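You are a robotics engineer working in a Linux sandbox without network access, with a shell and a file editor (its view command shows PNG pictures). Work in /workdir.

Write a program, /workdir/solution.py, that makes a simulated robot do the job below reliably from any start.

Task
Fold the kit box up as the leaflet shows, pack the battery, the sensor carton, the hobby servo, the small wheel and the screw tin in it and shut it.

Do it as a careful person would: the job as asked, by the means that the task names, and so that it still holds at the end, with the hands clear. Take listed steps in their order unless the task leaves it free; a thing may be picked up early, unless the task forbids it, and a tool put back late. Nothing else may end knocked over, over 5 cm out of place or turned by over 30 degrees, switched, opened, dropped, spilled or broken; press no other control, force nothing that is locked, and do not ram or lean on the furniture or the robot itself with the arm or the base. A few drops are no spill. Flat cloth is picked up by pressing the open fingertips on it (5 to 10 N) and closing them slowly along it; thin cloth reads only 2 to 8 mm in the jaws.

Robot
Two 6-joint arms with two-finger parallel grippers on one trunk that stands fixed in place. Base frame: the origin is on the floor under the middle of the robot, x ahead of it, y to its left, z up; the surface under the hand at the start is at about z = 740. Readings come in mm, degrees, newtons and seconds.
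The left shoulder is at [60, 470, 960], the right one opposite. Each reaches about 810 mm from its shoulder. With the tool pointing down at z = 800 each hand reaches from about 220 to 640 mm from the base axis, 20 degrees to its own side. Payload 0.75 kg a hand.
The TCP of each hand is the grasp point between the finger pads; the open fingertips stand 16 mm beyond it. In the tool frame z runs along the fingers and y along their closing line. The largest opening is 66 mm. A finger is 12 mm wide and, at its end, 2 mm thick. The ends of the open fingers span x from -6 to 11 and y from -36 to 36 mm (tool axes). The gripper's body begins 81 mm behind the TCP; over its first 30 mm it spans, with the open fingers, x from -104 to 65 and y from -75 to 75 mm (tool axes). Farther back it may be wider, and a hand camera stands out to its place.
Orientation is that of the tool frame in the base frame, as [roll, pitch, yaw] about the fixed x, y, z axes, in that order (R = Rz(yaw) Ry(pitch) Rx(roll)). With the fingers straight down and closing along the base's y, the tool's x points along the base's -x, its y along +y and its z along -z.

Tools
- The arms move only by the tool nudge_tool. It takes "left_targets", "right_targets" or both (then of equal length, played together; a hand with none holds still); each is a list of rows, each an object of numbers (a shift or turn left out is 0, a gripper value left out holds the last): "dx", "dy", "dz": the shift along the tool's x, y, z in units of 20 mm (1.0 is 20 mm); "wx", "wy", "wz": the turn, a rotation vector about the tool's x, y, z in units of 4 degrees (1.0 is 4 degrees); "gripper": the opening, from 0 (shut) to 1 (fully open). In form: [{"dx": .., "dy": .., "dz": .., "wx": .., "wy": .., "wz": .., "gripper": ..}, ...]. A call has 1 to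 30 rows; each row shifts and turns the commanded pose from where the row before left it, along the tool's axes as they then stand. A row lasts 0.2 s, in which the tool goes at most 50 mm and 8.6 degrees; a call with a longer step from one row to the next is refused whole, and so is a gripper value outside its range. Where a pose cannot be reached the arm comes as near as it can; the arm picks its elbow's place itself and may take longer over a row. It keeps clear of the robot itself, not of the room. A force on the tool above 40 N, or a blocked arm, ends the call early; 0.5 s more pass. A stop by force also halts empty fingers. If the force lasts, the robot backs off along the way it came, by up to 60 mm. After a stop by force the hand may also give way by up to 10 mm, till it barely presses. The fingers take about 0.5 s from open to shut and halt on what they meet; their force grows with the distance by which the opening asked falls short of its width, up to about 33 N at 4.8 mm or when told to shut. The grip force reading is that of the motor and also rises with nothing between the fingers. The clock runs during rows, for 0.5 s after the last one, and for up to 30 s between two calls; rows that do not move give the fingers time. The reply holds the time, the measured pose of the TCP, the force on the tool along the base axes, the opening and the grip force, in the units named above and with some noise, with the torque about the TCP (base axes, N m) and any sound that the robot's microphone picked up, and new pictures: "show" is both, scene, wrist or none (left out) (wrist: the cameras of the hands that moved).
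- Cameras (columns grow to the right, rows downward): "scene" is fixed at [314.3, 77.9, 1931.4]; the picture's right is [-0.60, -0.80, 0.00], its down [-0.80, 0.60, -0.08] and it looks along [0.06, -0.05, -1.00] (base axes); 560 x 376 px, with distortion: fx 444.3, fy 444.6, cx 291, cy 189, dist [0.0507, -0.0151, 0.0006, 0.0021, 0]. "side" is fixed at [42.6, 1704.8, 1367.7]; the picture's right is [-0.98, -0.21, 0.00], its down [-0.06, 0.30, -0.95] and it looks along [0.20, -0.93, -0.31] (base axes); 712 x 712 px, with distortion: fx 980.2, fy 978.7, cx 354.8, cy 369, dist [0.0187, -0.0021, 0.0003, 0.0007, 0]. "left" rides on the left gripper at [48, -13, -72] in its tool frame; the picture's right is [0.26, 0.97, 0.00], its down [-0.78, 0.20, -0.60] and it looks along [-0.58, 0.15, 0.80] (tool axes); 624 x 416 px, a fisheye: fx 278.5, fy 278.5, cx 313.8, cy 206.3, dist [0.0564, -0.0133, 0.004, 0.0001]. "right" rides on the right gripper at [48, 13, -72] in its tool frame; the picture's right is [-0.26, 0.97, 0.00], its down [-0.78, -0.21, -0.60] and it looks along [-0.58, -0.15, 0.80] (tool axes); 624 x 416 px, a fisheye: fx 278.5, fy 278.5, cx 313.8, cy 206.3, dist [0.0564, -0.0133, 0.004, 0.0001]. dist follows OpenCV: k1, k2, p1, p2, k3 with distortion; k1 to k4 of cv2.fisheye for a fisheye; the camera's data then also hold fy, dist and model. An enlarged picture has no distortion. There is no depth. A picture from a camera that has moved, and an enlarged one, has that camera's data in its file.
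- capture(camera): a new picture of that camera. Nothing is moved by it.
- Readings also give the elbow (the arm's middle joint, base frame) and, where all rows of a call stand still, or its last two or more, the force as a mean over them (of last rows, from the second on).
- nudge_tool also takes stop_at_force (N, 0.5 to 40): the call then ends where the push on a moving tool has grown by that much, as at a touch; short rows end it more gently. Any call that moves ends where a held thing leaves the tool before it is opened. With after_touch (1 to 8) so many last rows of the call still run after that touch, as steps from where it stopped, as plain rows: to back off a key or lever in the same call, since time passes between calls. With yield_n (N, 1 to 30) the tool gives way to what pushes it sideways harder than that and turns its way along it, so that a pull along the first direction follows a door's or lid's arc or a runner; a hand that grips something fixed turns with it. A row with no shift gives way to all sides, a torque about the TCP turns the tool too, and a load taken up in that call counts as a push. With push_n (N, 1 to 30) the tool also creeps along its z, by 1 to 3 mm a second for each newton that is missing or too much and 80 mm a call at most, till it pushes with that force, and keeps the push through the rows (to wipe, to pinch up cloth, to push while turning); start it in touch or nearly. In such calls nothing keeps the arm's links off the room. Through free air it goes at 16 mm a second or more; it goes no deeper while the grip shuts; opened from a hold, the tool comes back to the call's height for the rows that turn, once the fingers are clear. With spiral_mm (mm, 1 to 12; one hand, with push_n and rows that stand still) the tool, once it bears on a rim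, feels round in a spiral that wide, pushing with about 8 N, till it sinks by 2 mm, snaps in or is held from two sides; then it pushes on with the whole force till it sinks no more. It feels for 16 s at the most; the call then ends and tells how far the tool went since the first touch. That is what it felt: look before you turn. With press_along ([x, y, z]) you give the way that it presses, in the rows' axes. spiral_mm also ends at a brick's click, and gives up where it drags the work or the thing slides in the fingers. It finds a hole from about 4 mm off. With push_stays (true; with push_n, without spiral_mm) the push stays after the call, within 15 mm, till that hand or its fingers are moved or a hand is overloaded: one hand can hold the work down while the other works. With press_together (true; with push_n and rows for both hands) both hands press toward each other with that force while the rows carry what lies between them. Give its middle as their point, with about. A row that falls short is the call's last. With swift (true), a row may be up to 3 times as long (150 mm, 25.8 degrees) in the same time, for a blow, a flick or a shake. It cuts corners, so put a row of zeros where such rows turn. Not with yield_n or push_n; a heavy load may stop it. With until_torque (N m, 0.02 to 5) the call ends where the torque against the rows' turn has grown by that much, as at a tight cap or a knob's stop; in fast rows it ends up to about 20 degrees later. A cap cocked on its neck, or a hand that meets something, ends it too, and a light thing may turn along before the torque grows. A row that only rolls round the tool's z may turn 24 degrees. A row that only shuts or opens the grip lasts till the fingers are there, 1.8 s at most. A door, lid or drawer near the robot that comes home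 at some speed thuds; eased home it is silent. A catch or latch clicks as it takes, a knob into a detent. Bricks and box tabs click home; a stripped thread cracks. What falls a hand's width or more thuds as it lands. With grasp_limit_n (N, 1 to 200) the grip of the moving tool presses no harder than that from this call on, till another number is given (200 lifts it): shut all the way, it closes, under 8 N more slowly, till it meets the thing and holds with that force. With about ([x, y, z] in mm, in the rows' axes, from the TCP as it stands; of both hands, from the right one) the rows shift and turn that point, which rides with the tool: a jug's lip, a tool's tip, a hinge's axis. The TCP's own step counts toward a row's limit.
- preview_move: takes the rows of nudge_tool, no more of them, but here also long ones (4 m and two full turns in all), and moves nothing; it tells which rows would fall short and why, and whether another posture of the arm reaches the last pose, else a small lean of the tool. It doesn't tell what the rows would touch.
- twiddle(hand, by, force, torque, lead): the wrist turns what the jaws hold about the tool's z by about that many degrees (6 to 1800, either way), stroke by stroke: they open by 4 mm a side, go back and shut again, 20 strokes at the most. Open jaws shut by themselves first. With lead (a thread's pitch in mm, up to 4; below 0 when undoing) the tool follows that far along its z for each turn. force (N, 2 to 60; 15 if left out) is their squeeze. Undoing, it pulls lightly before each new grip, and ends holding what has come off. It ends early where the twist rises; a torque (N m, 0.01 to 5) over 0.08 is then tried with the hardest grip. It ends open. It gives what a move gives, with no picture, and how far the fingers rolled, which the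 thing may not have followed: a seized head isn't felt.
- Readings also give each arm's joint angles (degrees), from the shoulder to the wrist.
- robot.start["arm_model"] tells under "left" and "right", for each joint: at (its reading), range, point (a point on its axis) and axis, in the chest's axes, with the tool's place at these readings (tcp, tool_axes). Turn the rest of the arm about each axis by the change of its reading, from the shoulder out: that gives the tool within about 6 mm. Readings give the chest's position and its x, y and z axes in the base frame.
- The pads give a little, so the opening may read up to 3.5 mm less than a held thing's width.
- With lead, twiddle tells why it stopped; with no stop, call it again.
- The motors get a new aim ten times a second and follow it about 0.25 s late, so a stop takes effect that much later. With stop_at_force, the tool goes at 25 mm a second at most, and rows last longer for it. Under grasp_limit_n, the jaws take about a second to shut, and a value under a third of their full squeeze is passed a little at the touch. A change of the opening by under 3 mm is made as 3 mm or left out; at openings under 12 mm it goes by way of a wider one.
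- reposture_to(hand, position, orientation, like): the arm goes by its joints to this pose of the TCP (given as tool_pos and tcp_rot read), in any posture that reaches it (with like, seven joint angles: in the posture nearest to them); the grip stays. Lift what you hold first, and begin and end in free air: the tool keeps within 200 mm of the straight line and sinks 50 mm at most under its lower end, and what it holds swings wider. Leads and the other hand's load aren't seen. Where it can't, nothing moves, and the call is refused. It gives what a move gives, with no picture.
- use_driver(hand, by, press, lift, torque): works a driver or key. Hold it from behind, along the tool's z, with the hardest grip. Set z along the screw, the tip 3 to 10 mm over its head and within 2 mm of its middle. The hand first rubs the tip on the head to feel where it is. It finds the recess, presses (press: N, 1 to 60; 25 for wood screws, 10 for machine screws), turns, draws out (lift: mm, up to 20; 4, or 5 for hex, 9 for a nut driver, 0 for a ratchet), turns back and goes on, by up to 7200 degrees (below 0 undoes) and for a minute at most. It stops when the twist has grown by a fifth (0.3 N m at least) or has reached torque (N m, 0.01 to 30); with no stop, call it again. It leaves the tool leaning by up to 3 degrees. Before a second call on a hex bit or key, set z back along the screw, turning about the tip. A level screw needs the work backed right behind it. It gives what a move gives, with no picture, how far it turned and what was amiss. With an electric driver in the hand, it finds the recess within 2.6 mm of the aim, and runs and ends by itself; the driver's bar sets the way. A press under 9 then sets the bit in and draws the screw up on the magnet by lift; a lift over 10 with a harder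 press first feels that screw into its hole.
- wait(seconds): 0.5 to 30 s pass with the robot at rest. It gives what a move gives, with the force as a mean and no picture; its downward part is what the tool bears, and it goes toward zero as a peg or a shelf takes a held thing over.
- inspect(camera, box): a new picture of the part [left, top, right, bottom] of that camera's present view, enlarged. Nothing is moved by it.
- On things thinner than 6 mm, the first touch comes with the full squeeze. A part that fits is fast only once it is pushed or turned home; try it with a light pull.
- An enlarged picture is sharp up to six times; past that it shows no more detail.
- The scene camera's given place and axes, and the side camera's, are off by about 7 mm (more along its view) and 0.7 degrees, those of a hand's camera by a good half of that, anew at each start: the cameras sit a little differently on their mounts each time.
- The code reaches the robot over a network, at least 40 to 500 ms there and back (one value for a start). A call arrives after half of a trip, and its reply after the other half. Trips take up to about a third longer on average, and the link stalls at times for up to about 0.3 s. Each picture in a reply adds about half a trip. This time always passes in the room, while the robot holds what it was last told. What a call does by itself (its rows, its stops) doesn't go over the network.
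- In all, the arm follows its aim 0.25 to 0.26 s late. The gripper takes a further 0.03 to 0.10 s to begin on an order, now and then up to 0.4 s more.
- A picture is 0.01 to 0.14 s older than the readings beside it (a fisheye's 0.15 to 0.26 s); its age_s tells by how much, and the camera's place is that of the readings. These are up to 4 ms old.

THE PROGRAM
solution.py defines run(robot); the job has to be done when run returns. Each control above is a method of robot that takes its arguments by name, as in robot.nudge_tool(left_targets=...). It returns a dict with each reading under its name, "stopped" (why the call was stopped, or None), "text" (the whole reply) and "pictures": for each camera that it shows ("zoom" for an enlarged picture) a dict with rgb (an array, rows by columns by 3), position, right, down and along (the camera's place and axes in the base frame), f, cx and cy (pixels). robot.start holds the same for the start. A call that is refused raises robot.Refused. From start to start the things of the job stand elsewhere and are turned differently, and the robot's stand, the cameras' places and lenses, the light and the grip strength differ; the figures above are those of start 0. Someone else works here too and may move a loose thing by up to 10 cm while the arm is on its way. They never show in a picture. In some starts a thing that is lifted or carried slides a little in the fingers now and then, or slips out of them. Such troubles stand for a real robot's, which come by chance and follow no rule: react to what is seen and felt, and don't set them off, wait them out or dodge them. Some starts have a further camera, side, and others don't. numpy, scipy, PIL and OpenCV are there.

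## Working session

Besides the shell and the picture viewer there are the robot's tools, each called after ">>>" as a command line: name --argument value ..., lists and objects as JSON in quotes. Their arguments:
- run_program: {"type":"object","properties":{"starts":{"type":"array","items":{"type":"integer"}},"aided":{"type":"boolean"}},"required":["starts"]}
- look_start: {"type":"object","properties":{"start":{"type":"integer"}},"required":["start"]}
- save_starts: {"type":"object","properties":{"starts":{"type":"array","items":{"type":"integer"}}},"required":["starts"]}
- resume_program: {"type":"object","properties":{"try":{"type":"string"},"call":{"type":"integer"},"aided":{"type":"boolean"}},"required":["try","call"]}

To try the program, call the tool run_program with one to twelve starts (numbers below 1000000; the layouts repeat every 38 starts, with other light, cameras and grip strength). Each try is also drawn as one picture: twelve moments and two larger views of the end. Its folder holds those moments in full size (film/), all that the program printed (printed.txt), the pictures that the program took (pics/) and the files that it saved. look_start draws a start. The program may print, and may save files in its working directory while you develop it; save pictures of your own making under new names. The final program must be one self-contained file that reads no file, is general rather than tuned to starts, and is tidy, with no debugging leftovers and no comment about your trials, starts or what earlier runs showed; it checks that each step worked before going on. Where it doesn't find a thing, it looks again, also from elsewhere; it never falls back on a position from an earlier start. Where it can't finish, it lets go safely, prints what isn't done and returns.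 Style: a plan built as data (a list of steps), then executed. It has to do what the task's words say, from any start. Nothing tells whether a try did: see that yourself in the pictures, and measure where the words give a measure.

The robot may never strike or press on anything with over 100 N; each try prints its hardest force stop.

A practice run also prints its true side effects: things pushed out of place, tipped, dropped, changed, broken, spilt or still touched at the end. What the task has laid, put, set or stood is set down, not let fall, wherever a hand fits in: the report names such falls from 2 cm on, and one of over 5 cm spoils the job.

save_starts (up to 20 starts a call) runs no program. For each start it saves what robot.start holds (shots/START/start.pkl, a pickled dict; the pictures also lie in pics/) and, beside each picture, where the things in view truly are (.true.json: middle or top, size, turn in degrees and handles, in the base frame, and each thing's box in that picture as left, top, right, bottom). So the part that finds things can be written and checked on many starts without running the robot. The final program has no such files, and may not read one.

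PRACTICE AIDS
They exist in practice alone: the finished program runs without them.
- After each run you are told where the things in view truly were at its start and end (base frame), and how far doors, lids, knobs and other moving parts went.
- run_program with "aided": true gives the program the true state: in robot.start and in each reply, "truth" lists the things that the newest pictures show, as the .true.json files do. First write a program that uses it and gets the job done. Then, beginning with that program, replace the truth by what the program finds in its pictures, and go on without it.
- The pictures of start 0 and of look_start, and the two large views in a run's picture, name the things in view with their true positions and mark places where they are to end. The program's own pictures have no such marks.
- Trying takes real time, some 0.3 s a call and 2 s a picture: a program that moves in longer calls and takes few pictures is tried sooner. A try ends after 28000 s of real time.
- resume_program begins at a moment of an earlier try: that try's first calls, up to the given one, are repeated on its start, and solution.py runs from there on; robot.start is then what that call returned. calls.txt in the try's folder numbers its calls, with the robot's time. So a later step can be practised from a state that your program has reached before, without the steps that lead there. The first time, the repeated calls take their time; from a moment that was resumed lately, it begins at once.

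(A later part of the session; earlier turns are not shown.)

```bash
cd /workdir; cat src/h_job.py
```

```text
# ---------------------------------------------------------------- the job

NEAR, MIDDLE, FAR = 1, 0, -1
FRONT, BACK = -1, 1
WORK_ROOM = mirrored([(60, -228), (162, -140), (162, 200), (138, 315), (75, 382)])


def distance_to(points, hull):
    """How far points lie outside the convex hull of other points, seen from above."""
    hull = cv2.convexHull(np.float32(hull)[:, :2].copy())
    return -np.array([cv2.pointPolygonTest(hull, (float(p[0]), float(p[1])), True) for p in points])


def footprint(box):
    return box.point(np.vstack(box.outlines()))


def between(box, at, n):
    """The box at n + 1 even steps from where it is to another place."""
    way = np.r_[at[:2] - box.at[:2], wrap(at[2] - box.at[2])]
    return [box.moved(box.at + t * way) for t in np.linspace(0, 1, n + 1)]


class Job:
    """The steps. Each begins by looking at how things stand, so that it can be done again after a mishap."""

    def __init__(self, robot):
        self.hands = Hands(robot)
        self.items = {item.name: item for item in make_items()}
        self.box = Box(0, 0, 0)
        self.holds = {}                        # where a hand is pinning the box down
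        self.scene = None                      # the scene camera's corrected place and axes
        self.seen = {'table': False, 'yellow': False}      # which cells of TOP have shown these colours
        self.stand = None                      # the corners of the leaflet's stand
        self.furniture = []
        self.near = 1                          # the sign of the box's x on the robot's side
        self.front, self.rear = self.hands.arms
        self.edge = -np.inf                    # the x of the table's edge
        self.window = {}                       # the range of x in which each side of the box can be worked on

    # -- moving and looking

    def move(self, arm, ways, height=None, **options):
        """Plays ways with one hand, braced by the other if that holds the box; with a height, travels there first."""
        ways = ways if isinstance(ways, list) else [ways]
        self.holds.pop(arm, None)
        if height is not None:
            if not arm.fits(arm.route(ways[0], height) + ways[1:]):
                ways = [arm.eased(way) for way in ways]
            ways = arm.route(ways[0], height) + ways[1:]
        options.setdefault('brace', next(iter(self.holds), None) if any(w.push[:2].any() for w in ways) else None)
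        self.hands.move({arm: ways}, **options)

    def view(self, arm, way=None, height=110):
        """A picture from a hand's camera, taken at a way."""
        if way is None:
            reply = self.hands.call('capture', camera=arm.name)
        else:
            self.move(arm, arm.eased(Way(way.p, way.R, OPENING, dwell=1)), height, show='wrist')
            reply = self.hands.reply
        return View(reply['pictures'][arm.name]).ride_on(arm, self.edge, self.stand)

    def vantage(self, y, z=130, tilt=20, aside=None):
        """A way from which a hand at one end of the box looks along it; or across it, from so far toward the robot."""
        end = (0, np.sign(y))
        return Way(self.box.point(self.near * (aside or 0), y, z),
                   lean(self.box, end, tilt, end if aside is None else (self.near, 0)))

    def look(self, arm, *ways, creases=(), folds=None, height=110):
        """Finds the box and the angles of some creases anew; folds: the ways in which these may stand."""
        views = [self.view(arm, way, height) for way in ways or [None]]
        box, share, score = locate(self.box, views, creases, folds)
        if share < .6 or score < 18:
            views.append(self.view(arm, Way(arm.goal[0] + vec(-35, 0, 50), arm.goal[1]), height))
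            box, share, score = locate(self.box, views, creases, folds)
        if share < .5:
            raise Failed('the box is not where it was')
        if score < 10:
            raise Failed('a panel cannot be made out')
        self.box.at, self.box.fold = box.at, box.fold

    def overview(self):
        """Takes both hands aside for a picture from the scene camera."""
        self.holds.clear()
        for arm in self.hands.arms:
            self.hands.swing(arm, vec(150, arm.side * 230, 1030), aim(-Z, -Y * arm.side), arm.home)
        view = View(self.hands.call('capture', camera='scene')['pictures']['scene'])
        view.p, view.R = self.scene or (view.p, view.R)
        return view

    def hold(self, arm, at, R, force=22):
        """Pins the box down at a point with the shut fingertips."""
        if self.holds.get(arm) == at:
            return
        p, beside = self.box.point(at), arm in self.holds and abs(self.holds[arm][1] - at[1]) < 30
        R = arm.eased(Way(p, arm.eased(Way(p + Z * 60, R)).R)).R
        self.move(arm, [touching(p + Z * (18 if beside else 60), R), touching(p + Z * 6, R, step=25),
                        touching(p, R, force, step=1.5)], 20 if beside else 100, grasp_limit_n=200)
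        if abs(arm.tip()[2] - arm.goal[0][2]) > 7:
            raise Failed('the %s hand did not land on the box' % arm.name)
        self.holds[arm] = at

    def hold_floor(self, arm, y, x=0, force=22):
        end = FRONT if arm is self.front else BACK
        self.hold(arm, (x, y, CARD), lean(self.box, (0, end), 26 if y > END else 20, (0, -end)), force)

    def let_go(self):
        """Opens what is gripped and lifts both hands clear."""
        self.holds.clear()
        for arm in (self.rear, self.front):
            for _ in range(2):
                p, R = arm.pose()
                grip = min(OPENING, arm.width + 14) if arm.width > 1.5 else 0
                try:
                    if p[2] < TABLE + 140:
                        self.move(arm, [Way(p + Z, R, grip, step=.5, dwell=2), Way(p + Z * 30, R, step=8),
                                        arm.eased(Way(vec(*p[:2], TABLE + 150), R))])
                    break
                except Failed:
                    continue

    def find_again(self):
        """Looks for the box with the scene camera; a hand's camera chooses between that place and the last one."""
        if self.scene is None:
            return
        moved = self.box.moved(self.box.at)
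        find_box(self.overview(), moved, moved.at[2] + np.arange(-40, 41, 2.), 150)
        if np.linalg.norm(moved.at - self.box.at) > 14:
            views = [self.view(self.front, self.vantage(-150, 220))]
            self.box.at = max((locate(box, views) for box in (self.box, moved)), key=lambda found: found[1])[0].at

    # -- finding things

    def survey(self):
        """Finds the blank, calibrates both arms against it, and finds the things."""
        for arm in self.hands.arms:
            arm.forget()
        scene = self.overview()
        if find_box(scene, self.box, np.arange(0, 360, 2.)) < .45:
            raise Failed('the blank is not in sight')
        self.calibrate()
        fit_view(scene, self.box, (8, 5, 3, 2), (8, .8))
        self.scene = scene.p, scene.R
        self.near = 1 if cosd(self.box.at[2]) < 0 else -1
        self.front, self.rear = self.hands.arms[::self.near]
        self.search(list(self.items.values()), scene)
        self.lay_out()

    def lay_out(self):
        """Notes the furniture, and where a hand fits between the box and the robot's body or the stand."""
        table = self.seen['table']
        self.furniture = [solid(c) for c in (self.stand, find_bin(self.seen['yellow'] & ~table)) if c is not None]
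        for arm in self.hands.arms:
            arm.furniture = [BODY] + self.furniture
        self.edge = TOP[0][0] + 10 * (np.flatnonzero(table[:55].sum(1) < 16).max(initial=0) + 1)
        stand = np.inf if self.stand is None else self.stand[:, 0].min()
        for which, body, apart in ((NEAR, 388, 135), (MIDDLE, 355, 135), (FAR, 345, 166)):
            least = max(body, self.edge + 56)
            self.window[which] = least, max(least + 22, min(410, stand - apart))

    def calibrate(self):
        hands, box, sights = self.hands, self.box, []
        middle = vec(385, np.clip(box.point(0, 83, 0)[1], -40, 40), TABLE)
        for arm in hands.arms:
            hands.swing(arm, vec(330, arm.side * 250, 960), aim(-Z, -X), arm.home)
        for x, y, z, turn, ahead, aside in ((-10, 130, 190, -20, 0, 0), (30, 150, 110, -80, -10, 0),
                                            (-40, 190, 70, -80, 0, -15), (-60, 170, 90, -20, 15, -10),
                                            (20, 170, 70, 40, -15, 5), (-20, 150, 90, 80, 0, 5)):
            hands.move({arm: Way(middle + vec(x, arm.side * y, z),
                                 aim(vec(sind(ahead), arm.side * sind(aside), -1), rot(Z * arm.side * turn) @ -X),
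                                 OPENING, dwell=1) for arm in hands.arms}, show='wrist')
            first = not sights
            for arm in hands.arms:
                view = View(hands.reply['pictures'][arm.name]).ride_on(arm)
                if first:
                    arm.mount = fit_mount([view])
                tried = []
                for shift in ((0, 0), (25, 0), (-25, 0), (0, 25), (0, -25))[:5 if first else 1]:
                    view.place()
                    view.p = view.p + (*shift, 0)
                    tried.append(fit_view(view, box, (30, 20, 12, 6, 3, 2), (15, 4)))
                sights.append(max(tried, key=lambda sight: sight.count))
            if first:
                calibrate(box, sights)
        for arm in hands.arms:
            arm.mount = fit_mount([sight.view for sight in sights if sight.view.arm is arm])
        seen = [sight for sight in sights if sight.count >= 35]
        if len(seen) < len(sights) - 2 or calibrate(box, seen) > 1.8:
            raise Failed('the pictures of the blank do not agree')

    def search(self, items, scene):
        """Looks for things all over the table: with the scene camera, then with the hands' from several places."""
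        def scour(view):
            for item in items:
                at, score = item.find(view, *TOP)
                if score > max(item.score, item.sure):
                    item.at, item.score = at, score
            plan = Plan(view, *TOP, 10., 0)
            self.seen = {colour: cells | (plan.maps[colour] > .6) for colour, cells in self.seen.items()}
            if self.stand is None:
                self.stand = find_stand(view)

        for item in items:
            item.score = 0.
        scour(scene)
        for x, y, turn in ((300, 380, 0), (330, 300, 60), (400, 420, -50), (400, 200, 0)):
            ways = {arm: Way(vec(x, arm.side * y, 990), aim(-Z, rot(Z * arm.side * turn) @ -X), OPENING, dwell=1)
                    for arm in self.hands.arms}
            self.hands.move({arm: arm.route(way, 150) for arm, way in ways.items()}, show='wrist')
            for arm in self.hands.arms:
                scour(View(self.hands.reply['pictures'][arm.name]).ride_on(arm))
            if all(item.score for item in items):
                return

    def nearest(self, p):
        return self.hands.left if p[1] > 0 else self.hands.right

    def facing(self, arm, item, height, turn):
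        """A way from which a hand looks at a thing: over it, or as much nearer the shoulder as is needed."""
        inward = arm.inward(item.at)
        R = aim(-Z, rot(Z * turn) @ inward)
        for back in range(0, 400, 20):
            p = vec(*item.at[:2], TABLE + height) + inward * back
            if arm.span(p) < 545 and room(self.furniture, p, R, OPENING) > 2 * BERTH:
                break
        return Way(p, R)

    def in_box(self, item, margin=-12):
        return bool(np.all(np.abs(self.box.local(item.grip_point())[:2]) < SIDE + margin))

    def sighted(self, item, view):
        """Looks in a picture for a thing, around where it was; if that was over the box, also inside that."""
        for look, middle, reach in [(item, item.at, 160)] + [(item.on_card, self.box.at, 85)] * self.in_box(item, 40):
            at, score = look.find(view, middle[:2] - reach, middle[:2] + reach)
            if score > max(.6, look.sure):
                item.at = at
                return True
        return False

    def spot(self, item):
        """Looks closely at where a thing was, and all over the table if it is not there."""
        for _ in range(2):
            if item.at is not None:
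                arm = self.nearest(item.at)
                for height, turn in ((110, 0), (190, 60)):
                    if self.sighted(item, self.view(arm, self.facing(arm, item, height, turn))):
                        return
            self.search([item], self.overview())
        raise Failed('the %s is not in sight' % item.name)

    # -- handling things

    def others(self, item):
        return [other for other in self.items.values() if other is not item and other.at is not None]

    def around(self, item):
        """The other things and the box's standing panels, as solids."""
        panels = [self.box.point(outline) for outline in self.box.outlines() if outline[:, 2].max() > 12]
        return ([solid(other.top()) for other in self.others(item)]
                + [solid(np.vstack([panel + d for d in np.r_[np.eye(3), -np.eye(3)] * CARD])) for panel in panels])

    def free_places(self, item, arm, keep_out, margin):
        """Bare places in the open for a thing, within easy reach and outside some outlines; the nearest first."""
        bare = cv2.erode(np.uint8(self.seen['table']), np.ones((2 * int((item.radius + 10) / 10) + 1,) * 2, np.uint8))
        places = np.argwhere(bare) * 10. + TOP[0]
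        places = np.c_[places, np.full(len(places), TABLE)]
        places = places[(np.abs(arm.span(places) - 380) < 170) & (places[:, 1] * arm.side > 0)]
        ring = np.array([rot(Z * a) @ vec(120, 0, 112) for a in range(0, 360, 8)])
        places = places[gap(arm.furniture, places[:, None] + ring).min(1) > BERTH + 8]
        for outline, apart in [(other.top(), 26) for other in self.others(item)] + [(o, margin) for o in keep_out]:
            places = places[distance_to(places, outline) > item.radius + apart]
        if not len(places):
            raise Failed('there is no room for the ' + item.name)
        return places[np.linalg.norm(places[:, :2] - item.at[:2], axis=1).argsort()]

    def stays(self, item, arm, way):
        """Looks at a thing from close above it; returns whether it lies about as it was last seen."""
        was = item.at
        if not self.sighted(item, self.view(arm, way, 65)):
            raise Failed('the %s is no longer where it was' % item.name)
        return np.linalg.norm((item.at - was)[:2]) < 14 and abs(wrap(item.at[2] - was[2], 180)) < 15

    def open_place(self, item, arm):
        """The place in the open to which a thing is best drawn."""
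        p, outlines = item.top_point(), [other.top() for other in self.others(item)] + [footprint(self.box)]
        outlines += [] if self.stand is None else [self.stand]

        def freedom(to):
            gaps = [distance_to(np.linspace(p, to, 8), outline) for outline in outlines]
< truncated lines 292-488 >
...1])
            bend, back = bend_ways(cut, *size, angle, most - 3 * bool(press), press, drag)
            self.move(arm, bend, 70)
            for _ in range(4):
                short = most - cut.bent(arm)
                if short < 1.5 or np.hypot(*cut.finger(arm, 1)) < size[0] - 26:
                    break
                last = bend[-1]
                last.p, last.step, last.dwell = last.p + cut.v(*polar(min(short, 8) * .66, most + 90)), 2, 3
                self.move(arm, last)
            self.hands.call('wait', seconds=6)
            self.move(arm, back)
            box.fold.update({name: KEEPS * most, **{ear: -40 for ear in ears}})
        raise Failed('the crease does not keep its fold')

    def fold_side(self, which):
        s = which * self.near
        self.box.loose = [('side', s)]
        self.slide(50, which, -50)
        self.fold_panel(self.front, (52, -32 * s), ('side', s), ((s * SIDE, -50), (s, 0), (0, -1)),
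                        (12, 12) if which == NEAR else (15, 18), (51.7, 186), 153, 8, 84,
                        (('front ear', s), ('back ear', s)))

    def fold_wing(self, which):
        s = which * self.near
        self.box.loose = [('wing', s)]
        self.slide(140, which, 282)
        self.fold_panel(self.rear, (164, -44 * s), ('wing', s), ((s * WING, 282), (s, 0), (0, 1)),
                        (12, 14) if which == NEAR else (4, 16), (44.4, 169), 160, 2, 94, drag=.45)

    def fold_flap(self):
        self.box.loose = ['flap']
        self.slide(140, MIDDLE, LID_END)
        self.fold_panel(self.rear, (162, 0), 'flap', ((0, LID_END), (0, 1), (self.near, 0)),
                        (0, 0), (43.4, 163), 112, 0, 52)

    def fold_ear(self, end, which):
        box, s = self.box, which * self.near
        name = ('front ear' if end == FRONT else 'back ear', s)
        arm, holder, pin = (self.front, self.rear, 60) if end == FRONT else (self.rear, self.front, -35)
        box.loose = [name]
        self.slide(50, which, end * 120)
        for _ in range(3):
            self.look(arm, self.vantage(end * 150), creases=(name, ('side', s)) if end == FRONT else (name,),
                      folds=[{name: a} for a in np.arange(-72, 116, 5.)], height=80)
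            if box.fold[name] > 80:
                return
            self.hold_floor(holder, pin)
            bend, back = ear_ways(box, s, end, box.fold[name])
            self.move(arm, bend, 80, step=20)
            self.hands.call('wait', seconds=5)
            self.move(arm, back, step=20)
            box.fold[name] = 87
        raise Failed('the ear does not stay in')

    def square_sides(self, y=-55, ears=(('front ear', 1), ('front ear', -1))):
        """Sets both sides upright, so that the inner wall will pass between them."""
        sides, height = (('side', 1), ('side', -1)), 75 if self.box.fold['front'] < 20 else 130
        for _ in range(3):
            self.look(self.front, self.vantage(-150), creases=(*sides, *ears), height=130)
            leaning = [s for _, s in sides if self.box.fold['side', s] < 87]
            if not leaning:
                return
            self.hold_floor(self.rear, y + 110)
            for s in leaning:
                self.move(self.front, square_ways(Cut(self.box, (s * SIDE, y), (s, 0), (0, -1), 15)), height, step=20)
                self.box.fold['side', s] = 90

    def front_cut(self, y=END):
        return Cut(self.box, (0, -y), (0, -1), (self.near, 0))

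    def gauge_front(self):
        """Measures the front wall's angle and the sum of the two creases above it."""
        self.box.loose = ['front']
        folds = [{'front': a, 'top': .2 * b + b * b / 800, 'inner': .8 * b - b * b / 800}
                 for a in (0, *range(10, 92, 5)) for b in (*range(0, 40, 4), *range(40, 181, 10))]
        self.look(self.front, self.vantage(-220), self.front_cut().over(10, 130, 70),
                  creases=('front', 'inner'), folds=folds, height=130)
        fold = self.box.fold
        return fold['front'], fold['top'] + fold['inner']

    def raise_front(self):
        for _ in range(6):
            front, over = self.gauge_front()
            if front > 30:
                return
            self.hold_floor(self.rear, 74)
            if over < 9:
                self.pinch(self.front, self.front_cut(ROLL), 50.1, max(0, over), 40)
                self.box.fold['inner'] = 14
            else:
                self.move(self.front, raise_ways(self.front_cut(), 50 * sind(over) + 109 * sind(front)), 60, step=20)
                self.box.fold.update(front=46, top=4, inner=15)
        raise Failed('the front wall does not stay up')

    def press_wall(self, y):
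        """The rear hand presses on the top of the double wall."""
        box, arm = self.box, self.rear
        p = box.point(self.near * 75, y, HIGH + 2)
        R = arm.eased(Way(p + Z * 25, lean(box, (0, 1), 22, (0, -1)))).R
        self.move(arm, [Way(p + Z * 25, R, 0), Way(p + Z * 8, R, step=8, dwell=1),
                        Way(p, R, push=box.R @ vec(0, -2, -14), step=1.5),
                        Way(p - Z, R, push=box.R @ vec(0, -3, -27), step=.5, dwell=5)], 80)
        self.move(arm, [Way(p + Z * 3, R, step=1), Way(p + Z * 25, R, step=10), Way(box.point(0, 100, 130), R)])

    def lock_front(self):
        """Rolls the inner wall over the ears, clamps it and works it down until its tabs click into the floor."""
        box, arm, clicks = self.box, self.front, self.hands.clicks
        if box.fold['top'] + box.fold['inner'] > 55:
            self.square_sides(-25, ())
        front, over = self.gauge_front()
        self.hold_floor(self.rear, 74)
        cut = Cut(box, (-self.near * 45, -END), (0, -1), (self.near, 0))
        box.fold.update(front=52, top=35, inner=65)
        roll = roll_ways(cut, front, over) if front < 80 else [cut.way(-3.3, z, 0, 0, grip=40) for z in (75, 16)]
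        self.move(arm, roll + [clamp_way(cut, -4, 16)], 130, step=15, grasp_limit_n=200)
        for tilt in (10, 16):
            if arm.width > 11.5:
                z = arm.tip()[2] - TABLE
                self.move(arm, [clamp_way(cut, tilt, z + 1, 4), clamp_way(cut, -4, z - 1)])
        for shift in (3, 0, 6):
            if self.hands.clicks < clicks + 2 and arm.width < 11.5:
                self.move(arm, clamp_way(cut, -4, arm.tip()[2] - TABLE), grasp_limit_n=13)
                self.press_wall(box.local(arm.tip())[1] + shift)
        p, R = arm.pose()
        self.move(arm, [Way(p, R, 45, dwell=2), Way(p + Z * 70, R)], step=15)
        if self.hands.clicks < clicks + 2 and front < 80:
            raise Failed('the tabs did not click')
        box.fold.update({'front': 90, 'top': 82, 'inner': 98, ('side', 1): 90, ('side', -1): 90,
                         ('front ear', 1): 90, ('front ear', -1): 90})
        box.loose = []
        self.look(arm, self.vantage(-150))

    def slot(self, item, arm):
        """Where a thing goes in the box, and the tool axes for setting it there."""
        away, left, across = item.slot
        camera = (0, -self.near * arm.side) if across else (self.near, 0)
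        return self.box.point(-self.near * away, 4.5 - self.near * left, CARD), lean(self.box, (0, 0), 0, camera)

    def pack(self, name):
        """One hand puts a thing in its place while the other watches the box."""
        item = self.items[name]
        if item.at is None:
            self.spot(item)
        for arm in self.hands.arms:
            if arm is not self.nearest(item.at) or arm in self.holds:
                self.look(arm, self.vantage(300 if arm is self.rear else -260, 150, 10))
        self.spot(item)
        if self.in_box(item):
            arm = self.nearest(item.at)
            astray = np.linalg.norm(item.at[:2] - self.slot(item, arm)[0][:2]) > 14
            if not astray or self.grip_axes(item, arm) is None:
                return
        arm, offset = self.grasp(item)

        def slot_now():
            self.look(self.rear if arm is self.front else self.front)
            return self.slot(item, arm)

        self.carry(item, arm, offset, *self.slot(item, arm), slot_now)
        if not (self.sighted(item, self.view(arm, Way(*arm.goal), 95)) and self.in_box(item)):
            raise Failed('the %s does not show in the box' % name)

    def gauge_lid(self):
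        """Measures the back wall's and the lid's angles while no hand holds them."""
        folds = [{'back': a, 'lid': b} for a in range(0, 91, 5) for b in range(0, 91, 5) if b < 1.2 * a + 10]
        folds += [{'back': a * 2 / 3, 'lid': a / 3} for a in np.arange(1.5, 20, 1.5)]
        self.look(self.rear, self.vantage(200, 280, 0, 100), self.vantage(380, 190),
                  creases=('back', 'lid'), folds=folds, height=280)
        return self.box.fold['back'], self.box.fold['lid']

    def gauge_gap(self):
        """The front hand finds the box, then sees from low down how high the lit lid or flap begins over the wall."""
        self.box.loose = ['back']
        self.look(self.front, self.vantage(-130, 130, 27, 100), height=80)
        view = self.view(self.front, self.vantage(-190, 50, 30), 80)
        return bright_from(view, self.box), self.box.local(view.p)[1:]

    def loosen_lid(self):
        """Lifts the flat lid by its flap and puts it back, so that a finger will catch its edge."""
        grasp, lift, back = loosen_ways(self.box, self.near)
        self.move(self.rear, grasp, 80, grasp_limit_n=10)
        self.move(self.rear, lift)
        self.hands.call('wait', seconds=6)
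        self.move(self.rear, back)

    def lift_lid(self, rest):
        """Bends the back wall up and the lid over, so that they stay standing."""
        up, back = lift_ways(partial(lid_way, self.box, self.near), rest)
        self.move(self.rear, up, 110, step=20)
        self.hands.call('wait', seconds=6)
        self.move(self.rear, back, step=20)

    def lower_lid(self, rest):
        """The rear hand brings the back wall up and holds the lid half shut; returns the lid's angle."""
        box, front, rear = self.box, self.front, self.rear
        over, down = lower_ways(partial(lid_way, box, self.near), rest)
        self.move(rear, over, 250, step=20)
        if front in self.holds:
            p, R = front.pose()
            self.move(front, [Way(p + Z, R, step=.5), Way(p + box.R @ vec(0, -14, 6), R, step=6),
                              Way(box.point(0, -135, 85), R)], step=20)
        for _ in range(4):
            self.move(rear, down)
            box.fold.update(back=90, lid=64)
            lid = lid_angle(*self.gauge_gap(), box.fold['flap'])
            if 60 < lid < 67.5:
                return lid
            down.p = down.p + Z * np.clip(lid - 64, -8, 8)
        raise Failed('the lid is not where the hand should hold it')

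    def tuck(self, lid):
        """The front hand leads the flap behind the front wall while the rear one backs the back wall."""
        box, front, rear, cut = self.box, self.front, self.rear, self.front_cut(0)
        near, bend = tuck_ways(cut, box.fold['flap'], lid)
        self.move(front, near, step=15)
        self.move(front, bend, brace=rear)
        if front.tip()[2] - bend[-1].p[2] > 10:
            raise Failed('the flap does not go behind the front wall')
        self.hands.move({front: [press_way(cut, 83, 20, 3, step=6), press_way(cut, 86, 5, 3, step=8)],
                         rear: Way(*rear.pose(), push=cut.v(4, 0))})

    def press_lid(self):
        """Presses the lid home, no harder than it needs, and lets the creases settle."""
        box, front, rear, cut = self.box, self.front, self.rear, self.front_cut(0)
        for force in (5, 10, 15):
            way = press_way(cut, 91, force=force, step=4, dwell=2)
            self.move(front, way)
            if front.tip()[2] < way.p[2]:
                break
        self.hands.call('wait', seconds=8)
        q, S = rear.pose()
        self.move(rear, [Way(q + box.R @ vec(0, 4, 4), S, step=2), Way(q + box.R @ vec(0, 30, 60), S, step=15)])

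    def stand_lid(self, rest):
        """With the front wall held down, lifts the lid until it stays standing; returns its two angles."""
        self.hold(self.front, (0, -93, HIGH), lean(self.box, (0, -1), 35, (0, 1)), 24)
        for _ in range(4):
            if sum(rest) > 60:
                return rest
            if sum(rest) < 3:
                self.loosen_lid()
            else:
                self.lift_lid(rest)
            rest = self.gauge_lid()
        raise Failed('the lid does not stay up')

    def shut(self):
        """Brings the lid over, tucks the flap in behind the front wall and presses the lid home."""
        box = self.box
        box.loose = ['back']
        rest = self.gauge_lid()
        if sum(rest) < 110:
            self.look(self.front, self.vantage(-150))
            rest = self.stand_lid(rest)
        if sum(rest) < 160:
            self.tuck(self.lower_lid(rest))
        else:
            self.move(self.front, press_way(self.front_cut(0), 76), 130, step=20)
        self.press_lid()
        box.fold.update(back=90, lid=90)
        if self.gauge_gap()[0] > HIGH + 10 or sum(self.gauge_lid()) < 168:
            raise Failed('the lid does not stay down')


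PLAN = [('find the blank and the things', Job.survey),
        ('make room around the blank', Job.clear),
        ('fold up the far side', Job.fold_side, FAR),
        ('fold up the near side', Job.fold_side, NEAR),
        ('fold in the near front ear', Job.fold_ear, FRONT, NEAR),
        ('fold in the far front ear', Job.fold_ear, FRONT, FAR),
        ('set the sides upright', Job.square_sides),
        ('fold up the front wall', Job.raise_front),
        ('fold down the inner wall', Job.lock_front),
        ('fold in the far back ear', Job.fold_ear, BACK, FAR),
        ('fold in the near back ear', Job.fold_ear, BACK, NEAR),
        ('fold up the near wing', Job.fold_wing, NEAR),
        ('fold up the far wing', Job.fold_wing, FAR),
        ('fold up the flap', Job.fold_flap),
        ('slide the box between the hands', Job.slide, 10, MIDDLE, 0),
        *[('pack the ' + item.name, Job.pack, item.name) for item in make_items()],
        ('shut the lid', Job.shut)]
TRIES = 7


def attempt(job, label, step, *arguments):
    """Does one step; after a mishap, lets go, finds the box again and tries anew."""
    for tried in range(TRIES):
        try:
            if tried:
                job.find_again()
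            step(job, *arguments)
            job.box.loose = []
            return True
        except Exception as trouble:
            print('Trouble trying to %s: %s' % (label, trouble))
            job.let_go()
    return False


def run(robot):
    job = Job(robot)
    for done, step in enumerate(PLAN):
        if not attempt(job, *step):
            print('Not done: ' + '; '.join(label for label, *_ in PLAN[done:]))
            return
    job.let_go()
    print('The box is folded, packed and shut.')
```

```bash
cd /workdir; sed -n 285,492p src/h_job.py
```

```text
    def open_place(self, item, arm):
        """The place in the open to which a thing is best drawn."""
        p, outlines = item.top_point(), [other.top() for other in self.others(item)] + [footprint(self.box)]
        outlines += [] if self.stand is None else [self.stand]

        def freedom(to):
            gaps = [distance_to(np.linspace(p, to, 8), outline) for outline in outlines]
            return min(min(0, d[1:].min() - min(d[0], item.radius + 5)) * 8 for d in gaps) - np.linalg.norm(to - p)

        places = self.free_places(item, arm, [footprint(self.box)], 45)[:300] + Z * THICK
        return max(places[np.linalg.norm(places - p, axis=1) > 25], key=freedom)

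    def plan_rake(self, item, arm, to):
        """How far from its middle, and with which tool axes, the hand gets at a thing's top to draw it to a place."""
        inward, around, options = arm.inward(item.at), self.around(item), []
        for aside, tilt, swing, turn in lattice((0, item.width / 2 - 10), (-22, -12, 0, 12, 22, 31, 39),
                                                range(-30, 31, 15), range(-100, 101, 25)):
            toward, p = rot(Z * swing) @ inward, item.top_point() + aside * inward
            R = aim(-Z * cosd(tilt) - toward * sind(tilt), rot(Z * turn) @ toward)
            space = min(BERTH, room(arm.furniture, p, R, 0))
            if arm.easy(p, R) and space > 0 and room(around, p, R, 0) > 5:
                awkward = aside + abs(tilt) + abs(swing) / 4 + abs(turn) / 8
                options.append((space - awkward / 20, space, aside * inward, R))
        for slack in (3, BERTH):
            for _, space, aside, R in sorted(options, key=lambda option: -option[0])[:60]:
                first, *ways = sum(rake_ways(item.top_point() + aside, to + aside, R), [])
                if (all(arm.easy(way.p, way.R) and room(around, way.p, way.R, 0) > 5 for way in [first] + ways)
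                        and arm.fits(arm.route(first, 100) + ways, max(-2, space - slack))):
                    return aside, R
        raise Failed('the %s is out of reach' % item.name)

    def rake(self, item, arm):
        """Draws a thing that an upright hand cannot take into the open, with the fingertips on its top."""
        to = self.open_place(item, arm)
        aside, R = self.plan_rake(item, arm, to)
        if not self.stays(item, arm, rake_ways(item.top_point() + aside, to + aside, R)[0][0]):
            return
        aside, R = self.plan_rake(item, arm, to)
        p = item.top_point() + aside + 2 * Z
        self.move(arm, rake_ways(p, to + aside, R)[0], 65)
        for _ in range(4):
            if arm.force[2] < 13:
                p = p - 1.5 * Z
                self.move(arm, touching(p, R, 9, dwell=1))
        if abs(arm.tip()[2] - arm.goal[0][2]) > 7:
            raise Failed('the fingertips did not land on the ' + item.name)
        self.move(arm, rake_ways(p, vec(*to[:2], min(to[2], p[2])) + aside, R)[1])
        item.at[:2] = to[:2]
        self.spot(item)

    def grip_axes(self, item, arm):
        """Tool axes for taking a thing from above, with as much room as may be; None if there is none."""
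        p, inward, around = item.grip_point(), arm.inward(item.at), self.around(item)
        first, step = (rot(Z * item.at[2]) @ X, 180) if item.period else (inward, 30)
        options = [aim(-Z, rot(Z * turn) @ first) for turn in range(0, 360, step)]
        options = [(min(12, room(around, p, R, item.opening)), R) for R in options if R[:, 0] @ inward > -.88
                   and min(room(arm.furniture, p + Z * h, R, OPENING) for h in (0, 30, 60)) > BERTH]
        options = [(space + 4 * R[:, 0] @ inward, R) for space, R in options if space > 3]
        return max(options, key=lambda option: option[0])[1] if options and arm.span(p) < 590 else None

    def grasp(self, item):
        """Takes a thing that was just seen; returns the hand and the thing's middle on its underside in tool axes."""
        for _ in range(7):
            arm, yaw = self.nearest(item.at), item.at[2]
            R = self.grip_axes(item, arm)
            if R is None:
                self.rake(item, arm)
            elif self.stays(item, arm, Way(vec(*item.at[:2], TABLE + 65), R)):
                break
        else:
            raise Failed('the hand does not get at the ' + item.name)
        R = rot(Z * wrap(item.at[2] - yaw, 180)) @ R
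        p = item.grip_point()
        self.move(arm, [Way(p + Z * 30, R, item.opening), Way(p, R, step=8)], step=20)
        if arm.tip()[2] - p[2] > 6:
            raise Failed('the hand met something at the ' + item.name)
        self.move(arm, Way(p, R, 0, dwell=5), grasp_limit_n=25)
        if abs(arm.width + 1.5 - item.width) > 5:
            raise Failed('the %s is not properly in the fingers' % item.name)
        return arm, R.T @ (vec(*item.at[:2], TABLE) - p)

    def carry_ways(self, item, arm, p1, R1):
        """Ways that keep a gripped thing low, rise only to pass over the box, and go round the furniture."""
        p0, R0 = arm.pose()
        for corner in [p0] + [vec(min(p0[0], x), *p0[1:]) for x in self.box.at[0] + vec(70, 0)]:
            path = np.r_[np.linspace(p0, corner, 3)[:-1], np.linspace(corner, p1, 9)]
            turns = np.r_[0, 0, np.linspace(0, arm.heading(p1, R1) - arm.heading(corner, R0), 9)]
            off_box = distance_to(path, footprint(self.box)) - item.radius
            path[:, 2] = TABLE + np.interp(off_box, (25, 90), (HIGH + 23, 45))
            ways = [Way(p0 + Z * 12, R0, step=6)] + [arm.eased(Way(p, rot(Z * a) @ R0)) for p, a in zip(path, turns)]
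            apart = gap(self.furniture, path)
            if apart.min() >= min(apart[0] - 2, item.radius + BERTH) and arm.fits(ways, BERTH):
                break
        return ways

    def carry(self, item, arm, offset, to, R, before_setting_down=None):
        """Carries a gripped thing to a place and sets it down there."""
        (p0, R0), p1 = arm.pose(), to - R @ offset
        ways = self.carry_ways(item, arm, p1, R)
        try:
            self.move(arm, ways, step=25, laden=True)
            if before_setting_down:
                to, R = before_setting_down()
                p1 = to - R @ offset
            self.move(arm, [arm.eased(Way(vec(*p1[:2], ways[-1].p[2]), R)), Way(p1 + Z * 10, R, step=12),
                            Way(p1 - Z, R, push=-3 * Z, step=3)], laden=True)
            if abs(arm.width + 1.5 - item.width) > 6:
                raise Failed('the %s slipped from the fingers' % item.name)
            if np.linalg.norm((arm.tip() - p1)[:2]) > 12 or arm.tip()[2] - p1[2] > THICK + 6:
                raise Failed('the %s does not go down to its place' % item.name)
        except Failed:
            item.at[:2] = arm.tip()[:2]
            self.hands.call('wait', seconds=2)                 # fingers that have lost the thing take time to shut
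            if arm.width > item.width / 2:
                self.move(arm, [Way(p0 + Z * 30, R0), Way(p0, R0, step=3)], HIGH + 23, laden=True)
                item.at[:2] = p0[:2]
            raise
        p = vec(*p1[:2], max(p1[2], arm.tip()[2] - 2))
        self.move(arm, [Way(p, R, min(OPENING, item.width + 10), dwell=3), Way(p + Z * 25, R, step=8),
                        arm.eased(Way(vec(*p[:2], TABLE + 95), R))], step=20)
        item.at = vec(*to[:2], item.at[2] + rotvec(R @ R0.T)[2])

    # -- the steps

    def work_place(self, y, which):
        return vec(self.window[which][1] - 12, self.near * y, 90 + 90 * self.near)

    def clear(self):
        """Moves the things that lie where the blank and the fingers will pass."""
        sweep = between(self.box, self.work_place(50, FAR), 4)
        places = [self.box.moved(self.work_place(50, which)) for which in (FAR, NEAR)]
        keep_out = [np.vstack([footprint(box) for box in sweep]),
                    np.vstack([box.point(np.c_[WORK_ROOM, np.zeros(len(WORK_ROOM))]) for box in places])]

        def in_the_way(item):
            return any(distance_to([item.at], outline)[0] < item.radius + 4 for outline in keep_out)

        for item in self.items.values():
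            if item.at is not None and in_the_way(item):
                self.spot(item)
                if in_the_way(item):
                    arm, offset = self.grasp(item)
                    self.carry(item, arm, offset, self.free_places(item, arm, keep_out, 20)[0], arm.goal[1])

    def slide(self, y, which, focus):
        """Drags the box square to the robot and its floor to this y, with room for a hand at one side of the focus."""
        box, goal, (least, most) = self.box, self.work_place(y, which), self.window[which]

        def lies_well():
            return (least < box.point(0, focus, 0)[0] < most and abs(box.at[1] - goal[1]) < 20
                    and abs(wrap(goal[2] - box.at[2])) < 6)

        if lies_well():
            return
        for _ in range(5):
            self.look(self.rear, self.vantage(250, 150, 10))
            if lies_well():
                return
            self.holds.clear()
            self.hold_floor(self.front, -180 if box.fold['front'] < 20 else -35, force=10)
            self.hold(self.rear, (0, 285, CARD), lean(box, (0, 1), 8, (0, 1)), 10)
            rows = 2 + int(np.linalg.norm(vec(*(goal - box.at)[:2], 4 * wrap(goal[2] - box.at[2]))) / 9)
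            sweep, paths = between(box, goal, rows), {}
            for arm in self.hands.arms:
                p, R = arm.goal
                P = [b.point(box.local(p)) for b in sweep]
                along = unit(P[-1] - P[0])
                force = 10.5 + 3.5 * along @ arm.inward(p)
                paths[arm] = [arm.eased(Way(a, b.R @ box.R.T @ R, push=force * (.45 * along - Z)))
                              for a, b in zip(P, sweep)]
                paths[arm][-1].dwell = 2
                paths[arm].append(Way(P[-1], paths[arm][-1].R, push=-force * Z, dwell=1))
            box.at = goal.copy()
            self.hands.move(paths)
        raise Failed('the box does not follow the hands')

    def pinch(self, arm, cut, width, rest, turn):
        self.move(arm, pinch_ways(cut, width, rest, turn)[0], 60, step=15)
        u, z = cut.finger(arm, -1)
        if abs(z - CARD) > 7:
            raise Failed('the finger did not land beside the crease')
        self.move(arm, pinch_ways(cut, width, rest, turn, -u)[1], step=15, grasp_limit_n=12 if rest < 3 else 10)
        arm.nudge = arm.nudge + Z * (CARD - z)

    def fold_panel(self, arm, pin, name, crease, pitches, size, most, press, least, ears=(), drag=0.):
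        """Starts a panel's crease by pinching, then bends it to most, until it stays at least at an angle."""
        box, pinched = self.box, False
        for _ in range(8):
            cut = Cut(box, *crease, pitches[0])
            ways = [cut.over(-55), cut.over(30)] if name != 'flap' else [cut.over(-20), self.vantage(420, 110)]
            splayed = ears if box.fold[name] > 50 else ()
            folds = [{name: a, **dict.fromkeys(splayed, b)}
                     for a in np.arange(0, 125, 4.) for b in ((0, -14, -28, -42) if splayed else (0,))]
            self.look(arm, *ways, creases=(name, *splayed), folds=folds, height=80)
            angle = box.fold[name]
            if angle >= least:
                return
            self.hold_floor(self.front if arm is self.rear else self.rear, *pin)
            pinched = angle < (16 if pinched else 28)
            if pinched:
                self.pinch(arm, Cut(box, *crease, pitches[0]), size[0], max(0, angle), 32)
                box.fold[name] += 9
                continue
            cut = Cut(box, *crease, pitches[1])
            bend, back = bend_ways(cut, *size, angle, most - 3 * bool(press), press, drag)
            self.move(arm, bend, 70)
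            for _ in range(4):
                short = most - cut.bent(arm)
```

```bash
cd /workdir; cat src/f_items.py; cat dev/x20.py; cat tmp/inbox4.py; cat dev/fakeall.sh
```

```text
# ---------------------------------------------------------------- the things to pack

TOP = ((-150, -700), (900, 750))               # corners of the region in which things are looked for
THICK = 20.0                                   # how high the things stand
GRIP_HEIGHT = 4.5                              # of the fingertips over the table as they take a thing
# log(red / green) and log(blue / green), less those of the table
HUES = {'table': (0, 0), 'grey': (.23, -.27), 'green': (-.5, -.68), 'red': (1.05, -.5), 'yellow': (.36, -1.05),
        'blue': (-.08, .33)}


class Plan:
    """A picture laid flat on a level, as maps of how much each cell has of each colour."""

    def __init__(self, view, low, high, cell, height):
        self.low, self.cell = vec(*low), cell
        xs, ys = (np.arange(a, b, cell) for a, b in zip(low, high))
        self.grid = np.stack(np.broadcast_arrays(xs[:, None], ys[None], TABLE + height), -1)
        uv = view.project(self.grid)
        seen = view.inside(uv) & (unit(self.grid - view.p) @ view.R[:, 2] > .3)
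        log = np.log(view.sample(view.rgb, uv) + 6)
        hue = log[..., ::2] - log[..., 1:2] - view.table_hue
        near = np.exp(-np.linalg.norm(hue[..., None, :] - np.array(list(HUES.values())), axis=-1) / .06)
        self.maps = dict(zip(HUES, np.moveaxis(near / near.sum(-1, keepdims=True) * seen[..., None], -1, 0)))
        table, size = self.maps['table'], (int(160 / cell),) * 2
        level = (cv2.blur(log[..., 1] * table, size) + .01 * view.table_level) / (cv2.blur(table, size) + .01)
        bright = np.clip((log[..., 1] - level + .5) / .4, 0, 1)
        self.maps['white'], self.maps['black'] = self.maps['grey'] * bright, self.maps['grey'] * (1 - bright)
        wide, close = (cv2.blur(log[..., 1], (1 + 2 * int(r / cell),) * 2) for r in (12, 2))
        ink = np.clip((wide - close) / .2, 0, 1)
        self.maps['ink'], self.maps['paper'] = self.maps['grey'] * ink, self.maps['grey'] * (1 - ink)
        self.maps['table'] = table * np.clip((log[..., 1] - level + 1.5) / .4, 0, 1)

    def of(self, colours):
        return sum(self.maps[c] for c in colours.split()).astype(np.float32)


class Item:
    """A thing to pack. The fingers close along its y.

    marks: what shows from above, as colours with discs (radius) or oblongs (x of the middle, half sizes)."""

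    def __init__(self, name, size, width, slot, marks, period=180, grasp=0., sure=.5):
        self.name, self.width, self.marks, self.slot = name, width, marks, slot
        self.period, self.grasp, self.sure = period, grasp, sure
        self.corners = (lattice((-.5, .5), (-.5, .5), (0,)) * (*size, 0) if period
                        else np.array([rot(Z * a) @ X * size[0] / 2 for a in range(0, 360, 30)]))
        self.radius = np.linalg.norm(self.corners, axis=1).max()
        self.opening = min(OPENING, width + 22)
        self.at, self.score = None, 0.
        self.on_card = self                    # how it looks inside the box

    def grip_point(self):
        return vec(*self.at[:2], TABLE + GRIP_HEIGHT) + rot(Z * self.at[2]) @ X * self.grasp

    def top_point(self):
        return vec(*self.grip_point()[:2], TABLE + THICK)

    def top(self):
        return self.corners @ rot(Z * self.at[2]).T + (*self.at[:2], TABLE + THICK)

    def stencils(self, yaw, cell):
        """For each mark, the weight of each cell around the thing's middle."""
        s = np.arange(-int((self.radius + 8) / cell), int((self.radius + 8) / cell) + 1) * cell
        x, y = np.moveaxis(np.stack(np.meshgrid(s, s, indexing='ij'), -1) @ rot(Z * yaw)[:2, :2], -1, 0)
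        taken = np.zeros(x.shape)
        for colours, shapes in self.marks:
            depth = np.max([r[0] - np.hypot(x, y) if len(r) == 1 else np.minimum(r[1] - abs(x - r[0]), r[2] - abs(y))
                            for r in shapes], 0)
            part = np.clip(depth / cell + .5, 0, 1) * (1 - taken)
            taken += part
            yield colours, (part / part.sum()).astype(np.float32)

    def match(self, plan, yaws):
        """The best place and turn of the thing in a plan, and how well it fits there (0 to 1)."""
        best = (-1,)
        for yaw in yaws if self.period else [0.]:
            fits = [cv2.filter2D(plan.of(colours), -1, stencil, borderType=cv2.BORDER_CONSTANT)
                    for colours, stencil in self.stencils(yaw, plan.cell)]
            score = np.prod(np.maximum(fits, 1e-4), 0) ** (1 / len(fits))
            i = np.unravel_index(score.argmax(), score.shape)
            best = max(best, (score[i], *plan.grid[i][:2], yaw))
        return vec(*best[1:]), best[0]

    def find(self, view, low, high):
        """Looks for the thing between two corners, first coarsely."""
        at, _ = self.match(Plan(view, low, high, 3., 16), np.arange(0, self.period, 20.))
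        plan = Plan(view, at[:2] - 60, at[:2] + 60, 1., 16)
        at, _ = self.match(plan, np.arange(0, self.period, 8.))
        return self.match(plan, at[2] + np.arange(-6, 7, 1.5))


def make_items():
    """Slots: away from the robot, toward its left, and whether the fingers close across the box."""
    ground = 'table white'
    battery = Item('battery', (70, 37), 36, (-30, 0, False),
                   [('green white', [(0, 28, 12)]), ('green', [(0, 33.5, 17.5)]), (ground, [(0, 39, 23)])])
    carton = Item('sensor carton', (60, 44), 44, (36, 46, True),
                  [('red white', [(0, 26, 16)]), ('red', [(0, 30.5, 22.5)]), (ground, [(0, 36, 28)])])
    servo = Item('hobby servo', (44, 50), 40, (-37, 52, True),
                 [('blue white', [(-8, 11, 16)]), ('blue', [(-4, 18.5, 20.5), (6, 2, 27)]), (ground, [(-4, 24, 27)])],
                 period=360, grasp=-10)
    wheel = Item('small wheel', (54, 54), 54, (33, -44, True),
                 [('yellow', [(18.5,)]), ('black', [(27,)]), (ground, [(33,)])], period=0)
    tin = Item('screw tin', (48, 48), 47, (-36, -52, True),
               [('grey', [(15,)]), ('white', [(23.5,)]), ('table', [(30,)])], period=0, sure=.8)
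    tin.on_card = Item('lettering', (48, 48), 47, None,
                       [('ink', [(0, 12, 3.5)]), ('paper', [(18, 3, 4), (-18, 3, 4)]), ('paper', [(20,)])], sure=.89)
    return [battery, carton, servo, wheel, tin]


def find_stand(view):
    """The corners of the leaflet's stand, a white board that leans back at 60 degrees; none if it does not show."""
    def board(up, across, yaw):
        return np.c_[up * cosd(60), across, up * sind(60)] @ rot(Z * yaw).T

    def contrast(places, yaw, inset):
        rim = [np.r_[lattice((d,), np.linspace(-200, 200, 14)), lattice(np.linspace(20, 200, 7), (d - 210, 210 - d))]
               for d in (inset, -inset)]
        inner, outer = (view.project(places[:, None] + board(*points.T, yaw)) for points in rim)
        step = np.log((view.sample(view.red, inner) + 9) / (view.sample(view.red, outer) + 9))
        return (np.clip(step, -.1, .4) / .4 * view.inside(inner) * view.inside(outer)).mean(1)

    foot, yaw = vec(660, 50, TABLE), 0
    for cell, nx, ny, turns in ((14, 14, 25, np.arange(-28, 29, 4)), (3, 6, 6, np.arange(-5, 5.1, 1))):
        places = foot + cell * lattice(range(-nx, nx + 1), range(-ny, ny + 1), (0,))
        scores = np.array([contrast(places, yaw + turn, cell + 1) for turn in turns])
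        i, j = np.unravel_index(scores.argmax(), scores.shape)
        foot, yaw = places[j], yaw + turns[i]
    corners = np.r_[board(*lattice((0, 306), (-210, 210)).T, yaw), lattice((195,), (-210, 210), (3,)) @ rot(Z * yaw).T]
    return foot + corners if scores.max() > .3 else None


def find_bin(yellow):
    """The upper corners of the parts bin, from the cells of TOP that show its yellow; none if it does not show."""
    _, labels, stats, _ = cv2.connectedComponentsWithStats(np.uint8(yellow))
    if len(stats) < 2 or stats[1:, 4].max() < 25:
        return None
    cells = np.argwhere(labels == 1 + stats[1:, 4].argmax()) * 10. + TOP[0]
    return np.vstack([np.c_[cells, np.zeros(len(cells))] + d for d in lattice((-5, 100), (-5, 5), (TABLE + 128,))])

# test: lose things over the box
LOSE = {'battery': (10, -45), 'sensor carton': (-10, -52), 'small wheel': (0, 62), 'screw tin': (40, 170)}
_carry = Dev.carry
def carry(s, item, arm, offset, to, R, before=None):
    if item.name in LOSE:
        at = LOSE.pop(item.name); R1 = rot(Z * 25) @ R
        s.move(arm, s.carry_ways(item, arm, s.box.point(*at, 5), R1), step=25, laden=True)
        s.move(arm, Way(*arm.goal, 66, dwell=3)); item.at[:2] = arm.tip()[:2]
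        raise Failed('TEST lost')
    return _carry(s, item, arm, offset, to, R, before)
Dev.carry = carry
exec(open('/workdir/dev/vlib.py').read())
from multiprocessing import Pool
tin=make_items()[4]
def one(a):
    run,n=a
    box,v,T,true=load(run,n); out=[]
    for y in (0,130,260):
        m=box.point(0,y,0); at,s=tin.on_card.find(v,m[:2]-85,m[:2]+85)
        out.append((s,np.linalg.norm(at[:2]-T['screw tin']['centre'][:2]),box.local(vec(*at[:2],740))[:2]))
    return run,n,out,box.local(v.p)
jobs=[]
for run in runs('085_*','089_*'):
    on=False
    for l in open(f'/workdir/runs/{run}/out.txt'):
        if '== 18' in l: on=True
        if '== 20' in l: on=False
        m=re.match(r'(\d+)  (sight|look r)',l)
        if on and m and int(m[1])<340: jobs.append((run,int(m[1])))
with Pool(2) as p: R=p.map(one,jobs)
for k in range(3):
    print('region',k,'true',sorted('%.2f'%o[k][0] for _,_,o,_ in R if o[k][1]<12))
    F=sorted([(o[k][0],r,n,o[k][2],e) for r,n,o,e in R if o[k][1]>=12],key=lambda t:-t[0])[:6]
    for f in F: print('   false %.2f'%f[0],*f[1:])
cd /workdir; (python3 dev/fake.py $(seq 0 2 37) > tmp/f0.txt & python3 dev/fake.py $(seq 1 2 37) > tmp/f1.txt; wait); grep -h FAILED tmp/f[01].txt | cut -c1-200; cat tmp/f[01].txt | grep -v FAILED | sed 's/.*|| //' | tr ';' '\n' | sed 's/^ //' | sort | uniq -c; echo moves $(cat tmp/f[01].txt | grep -o -- '->' | wc -l)
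```

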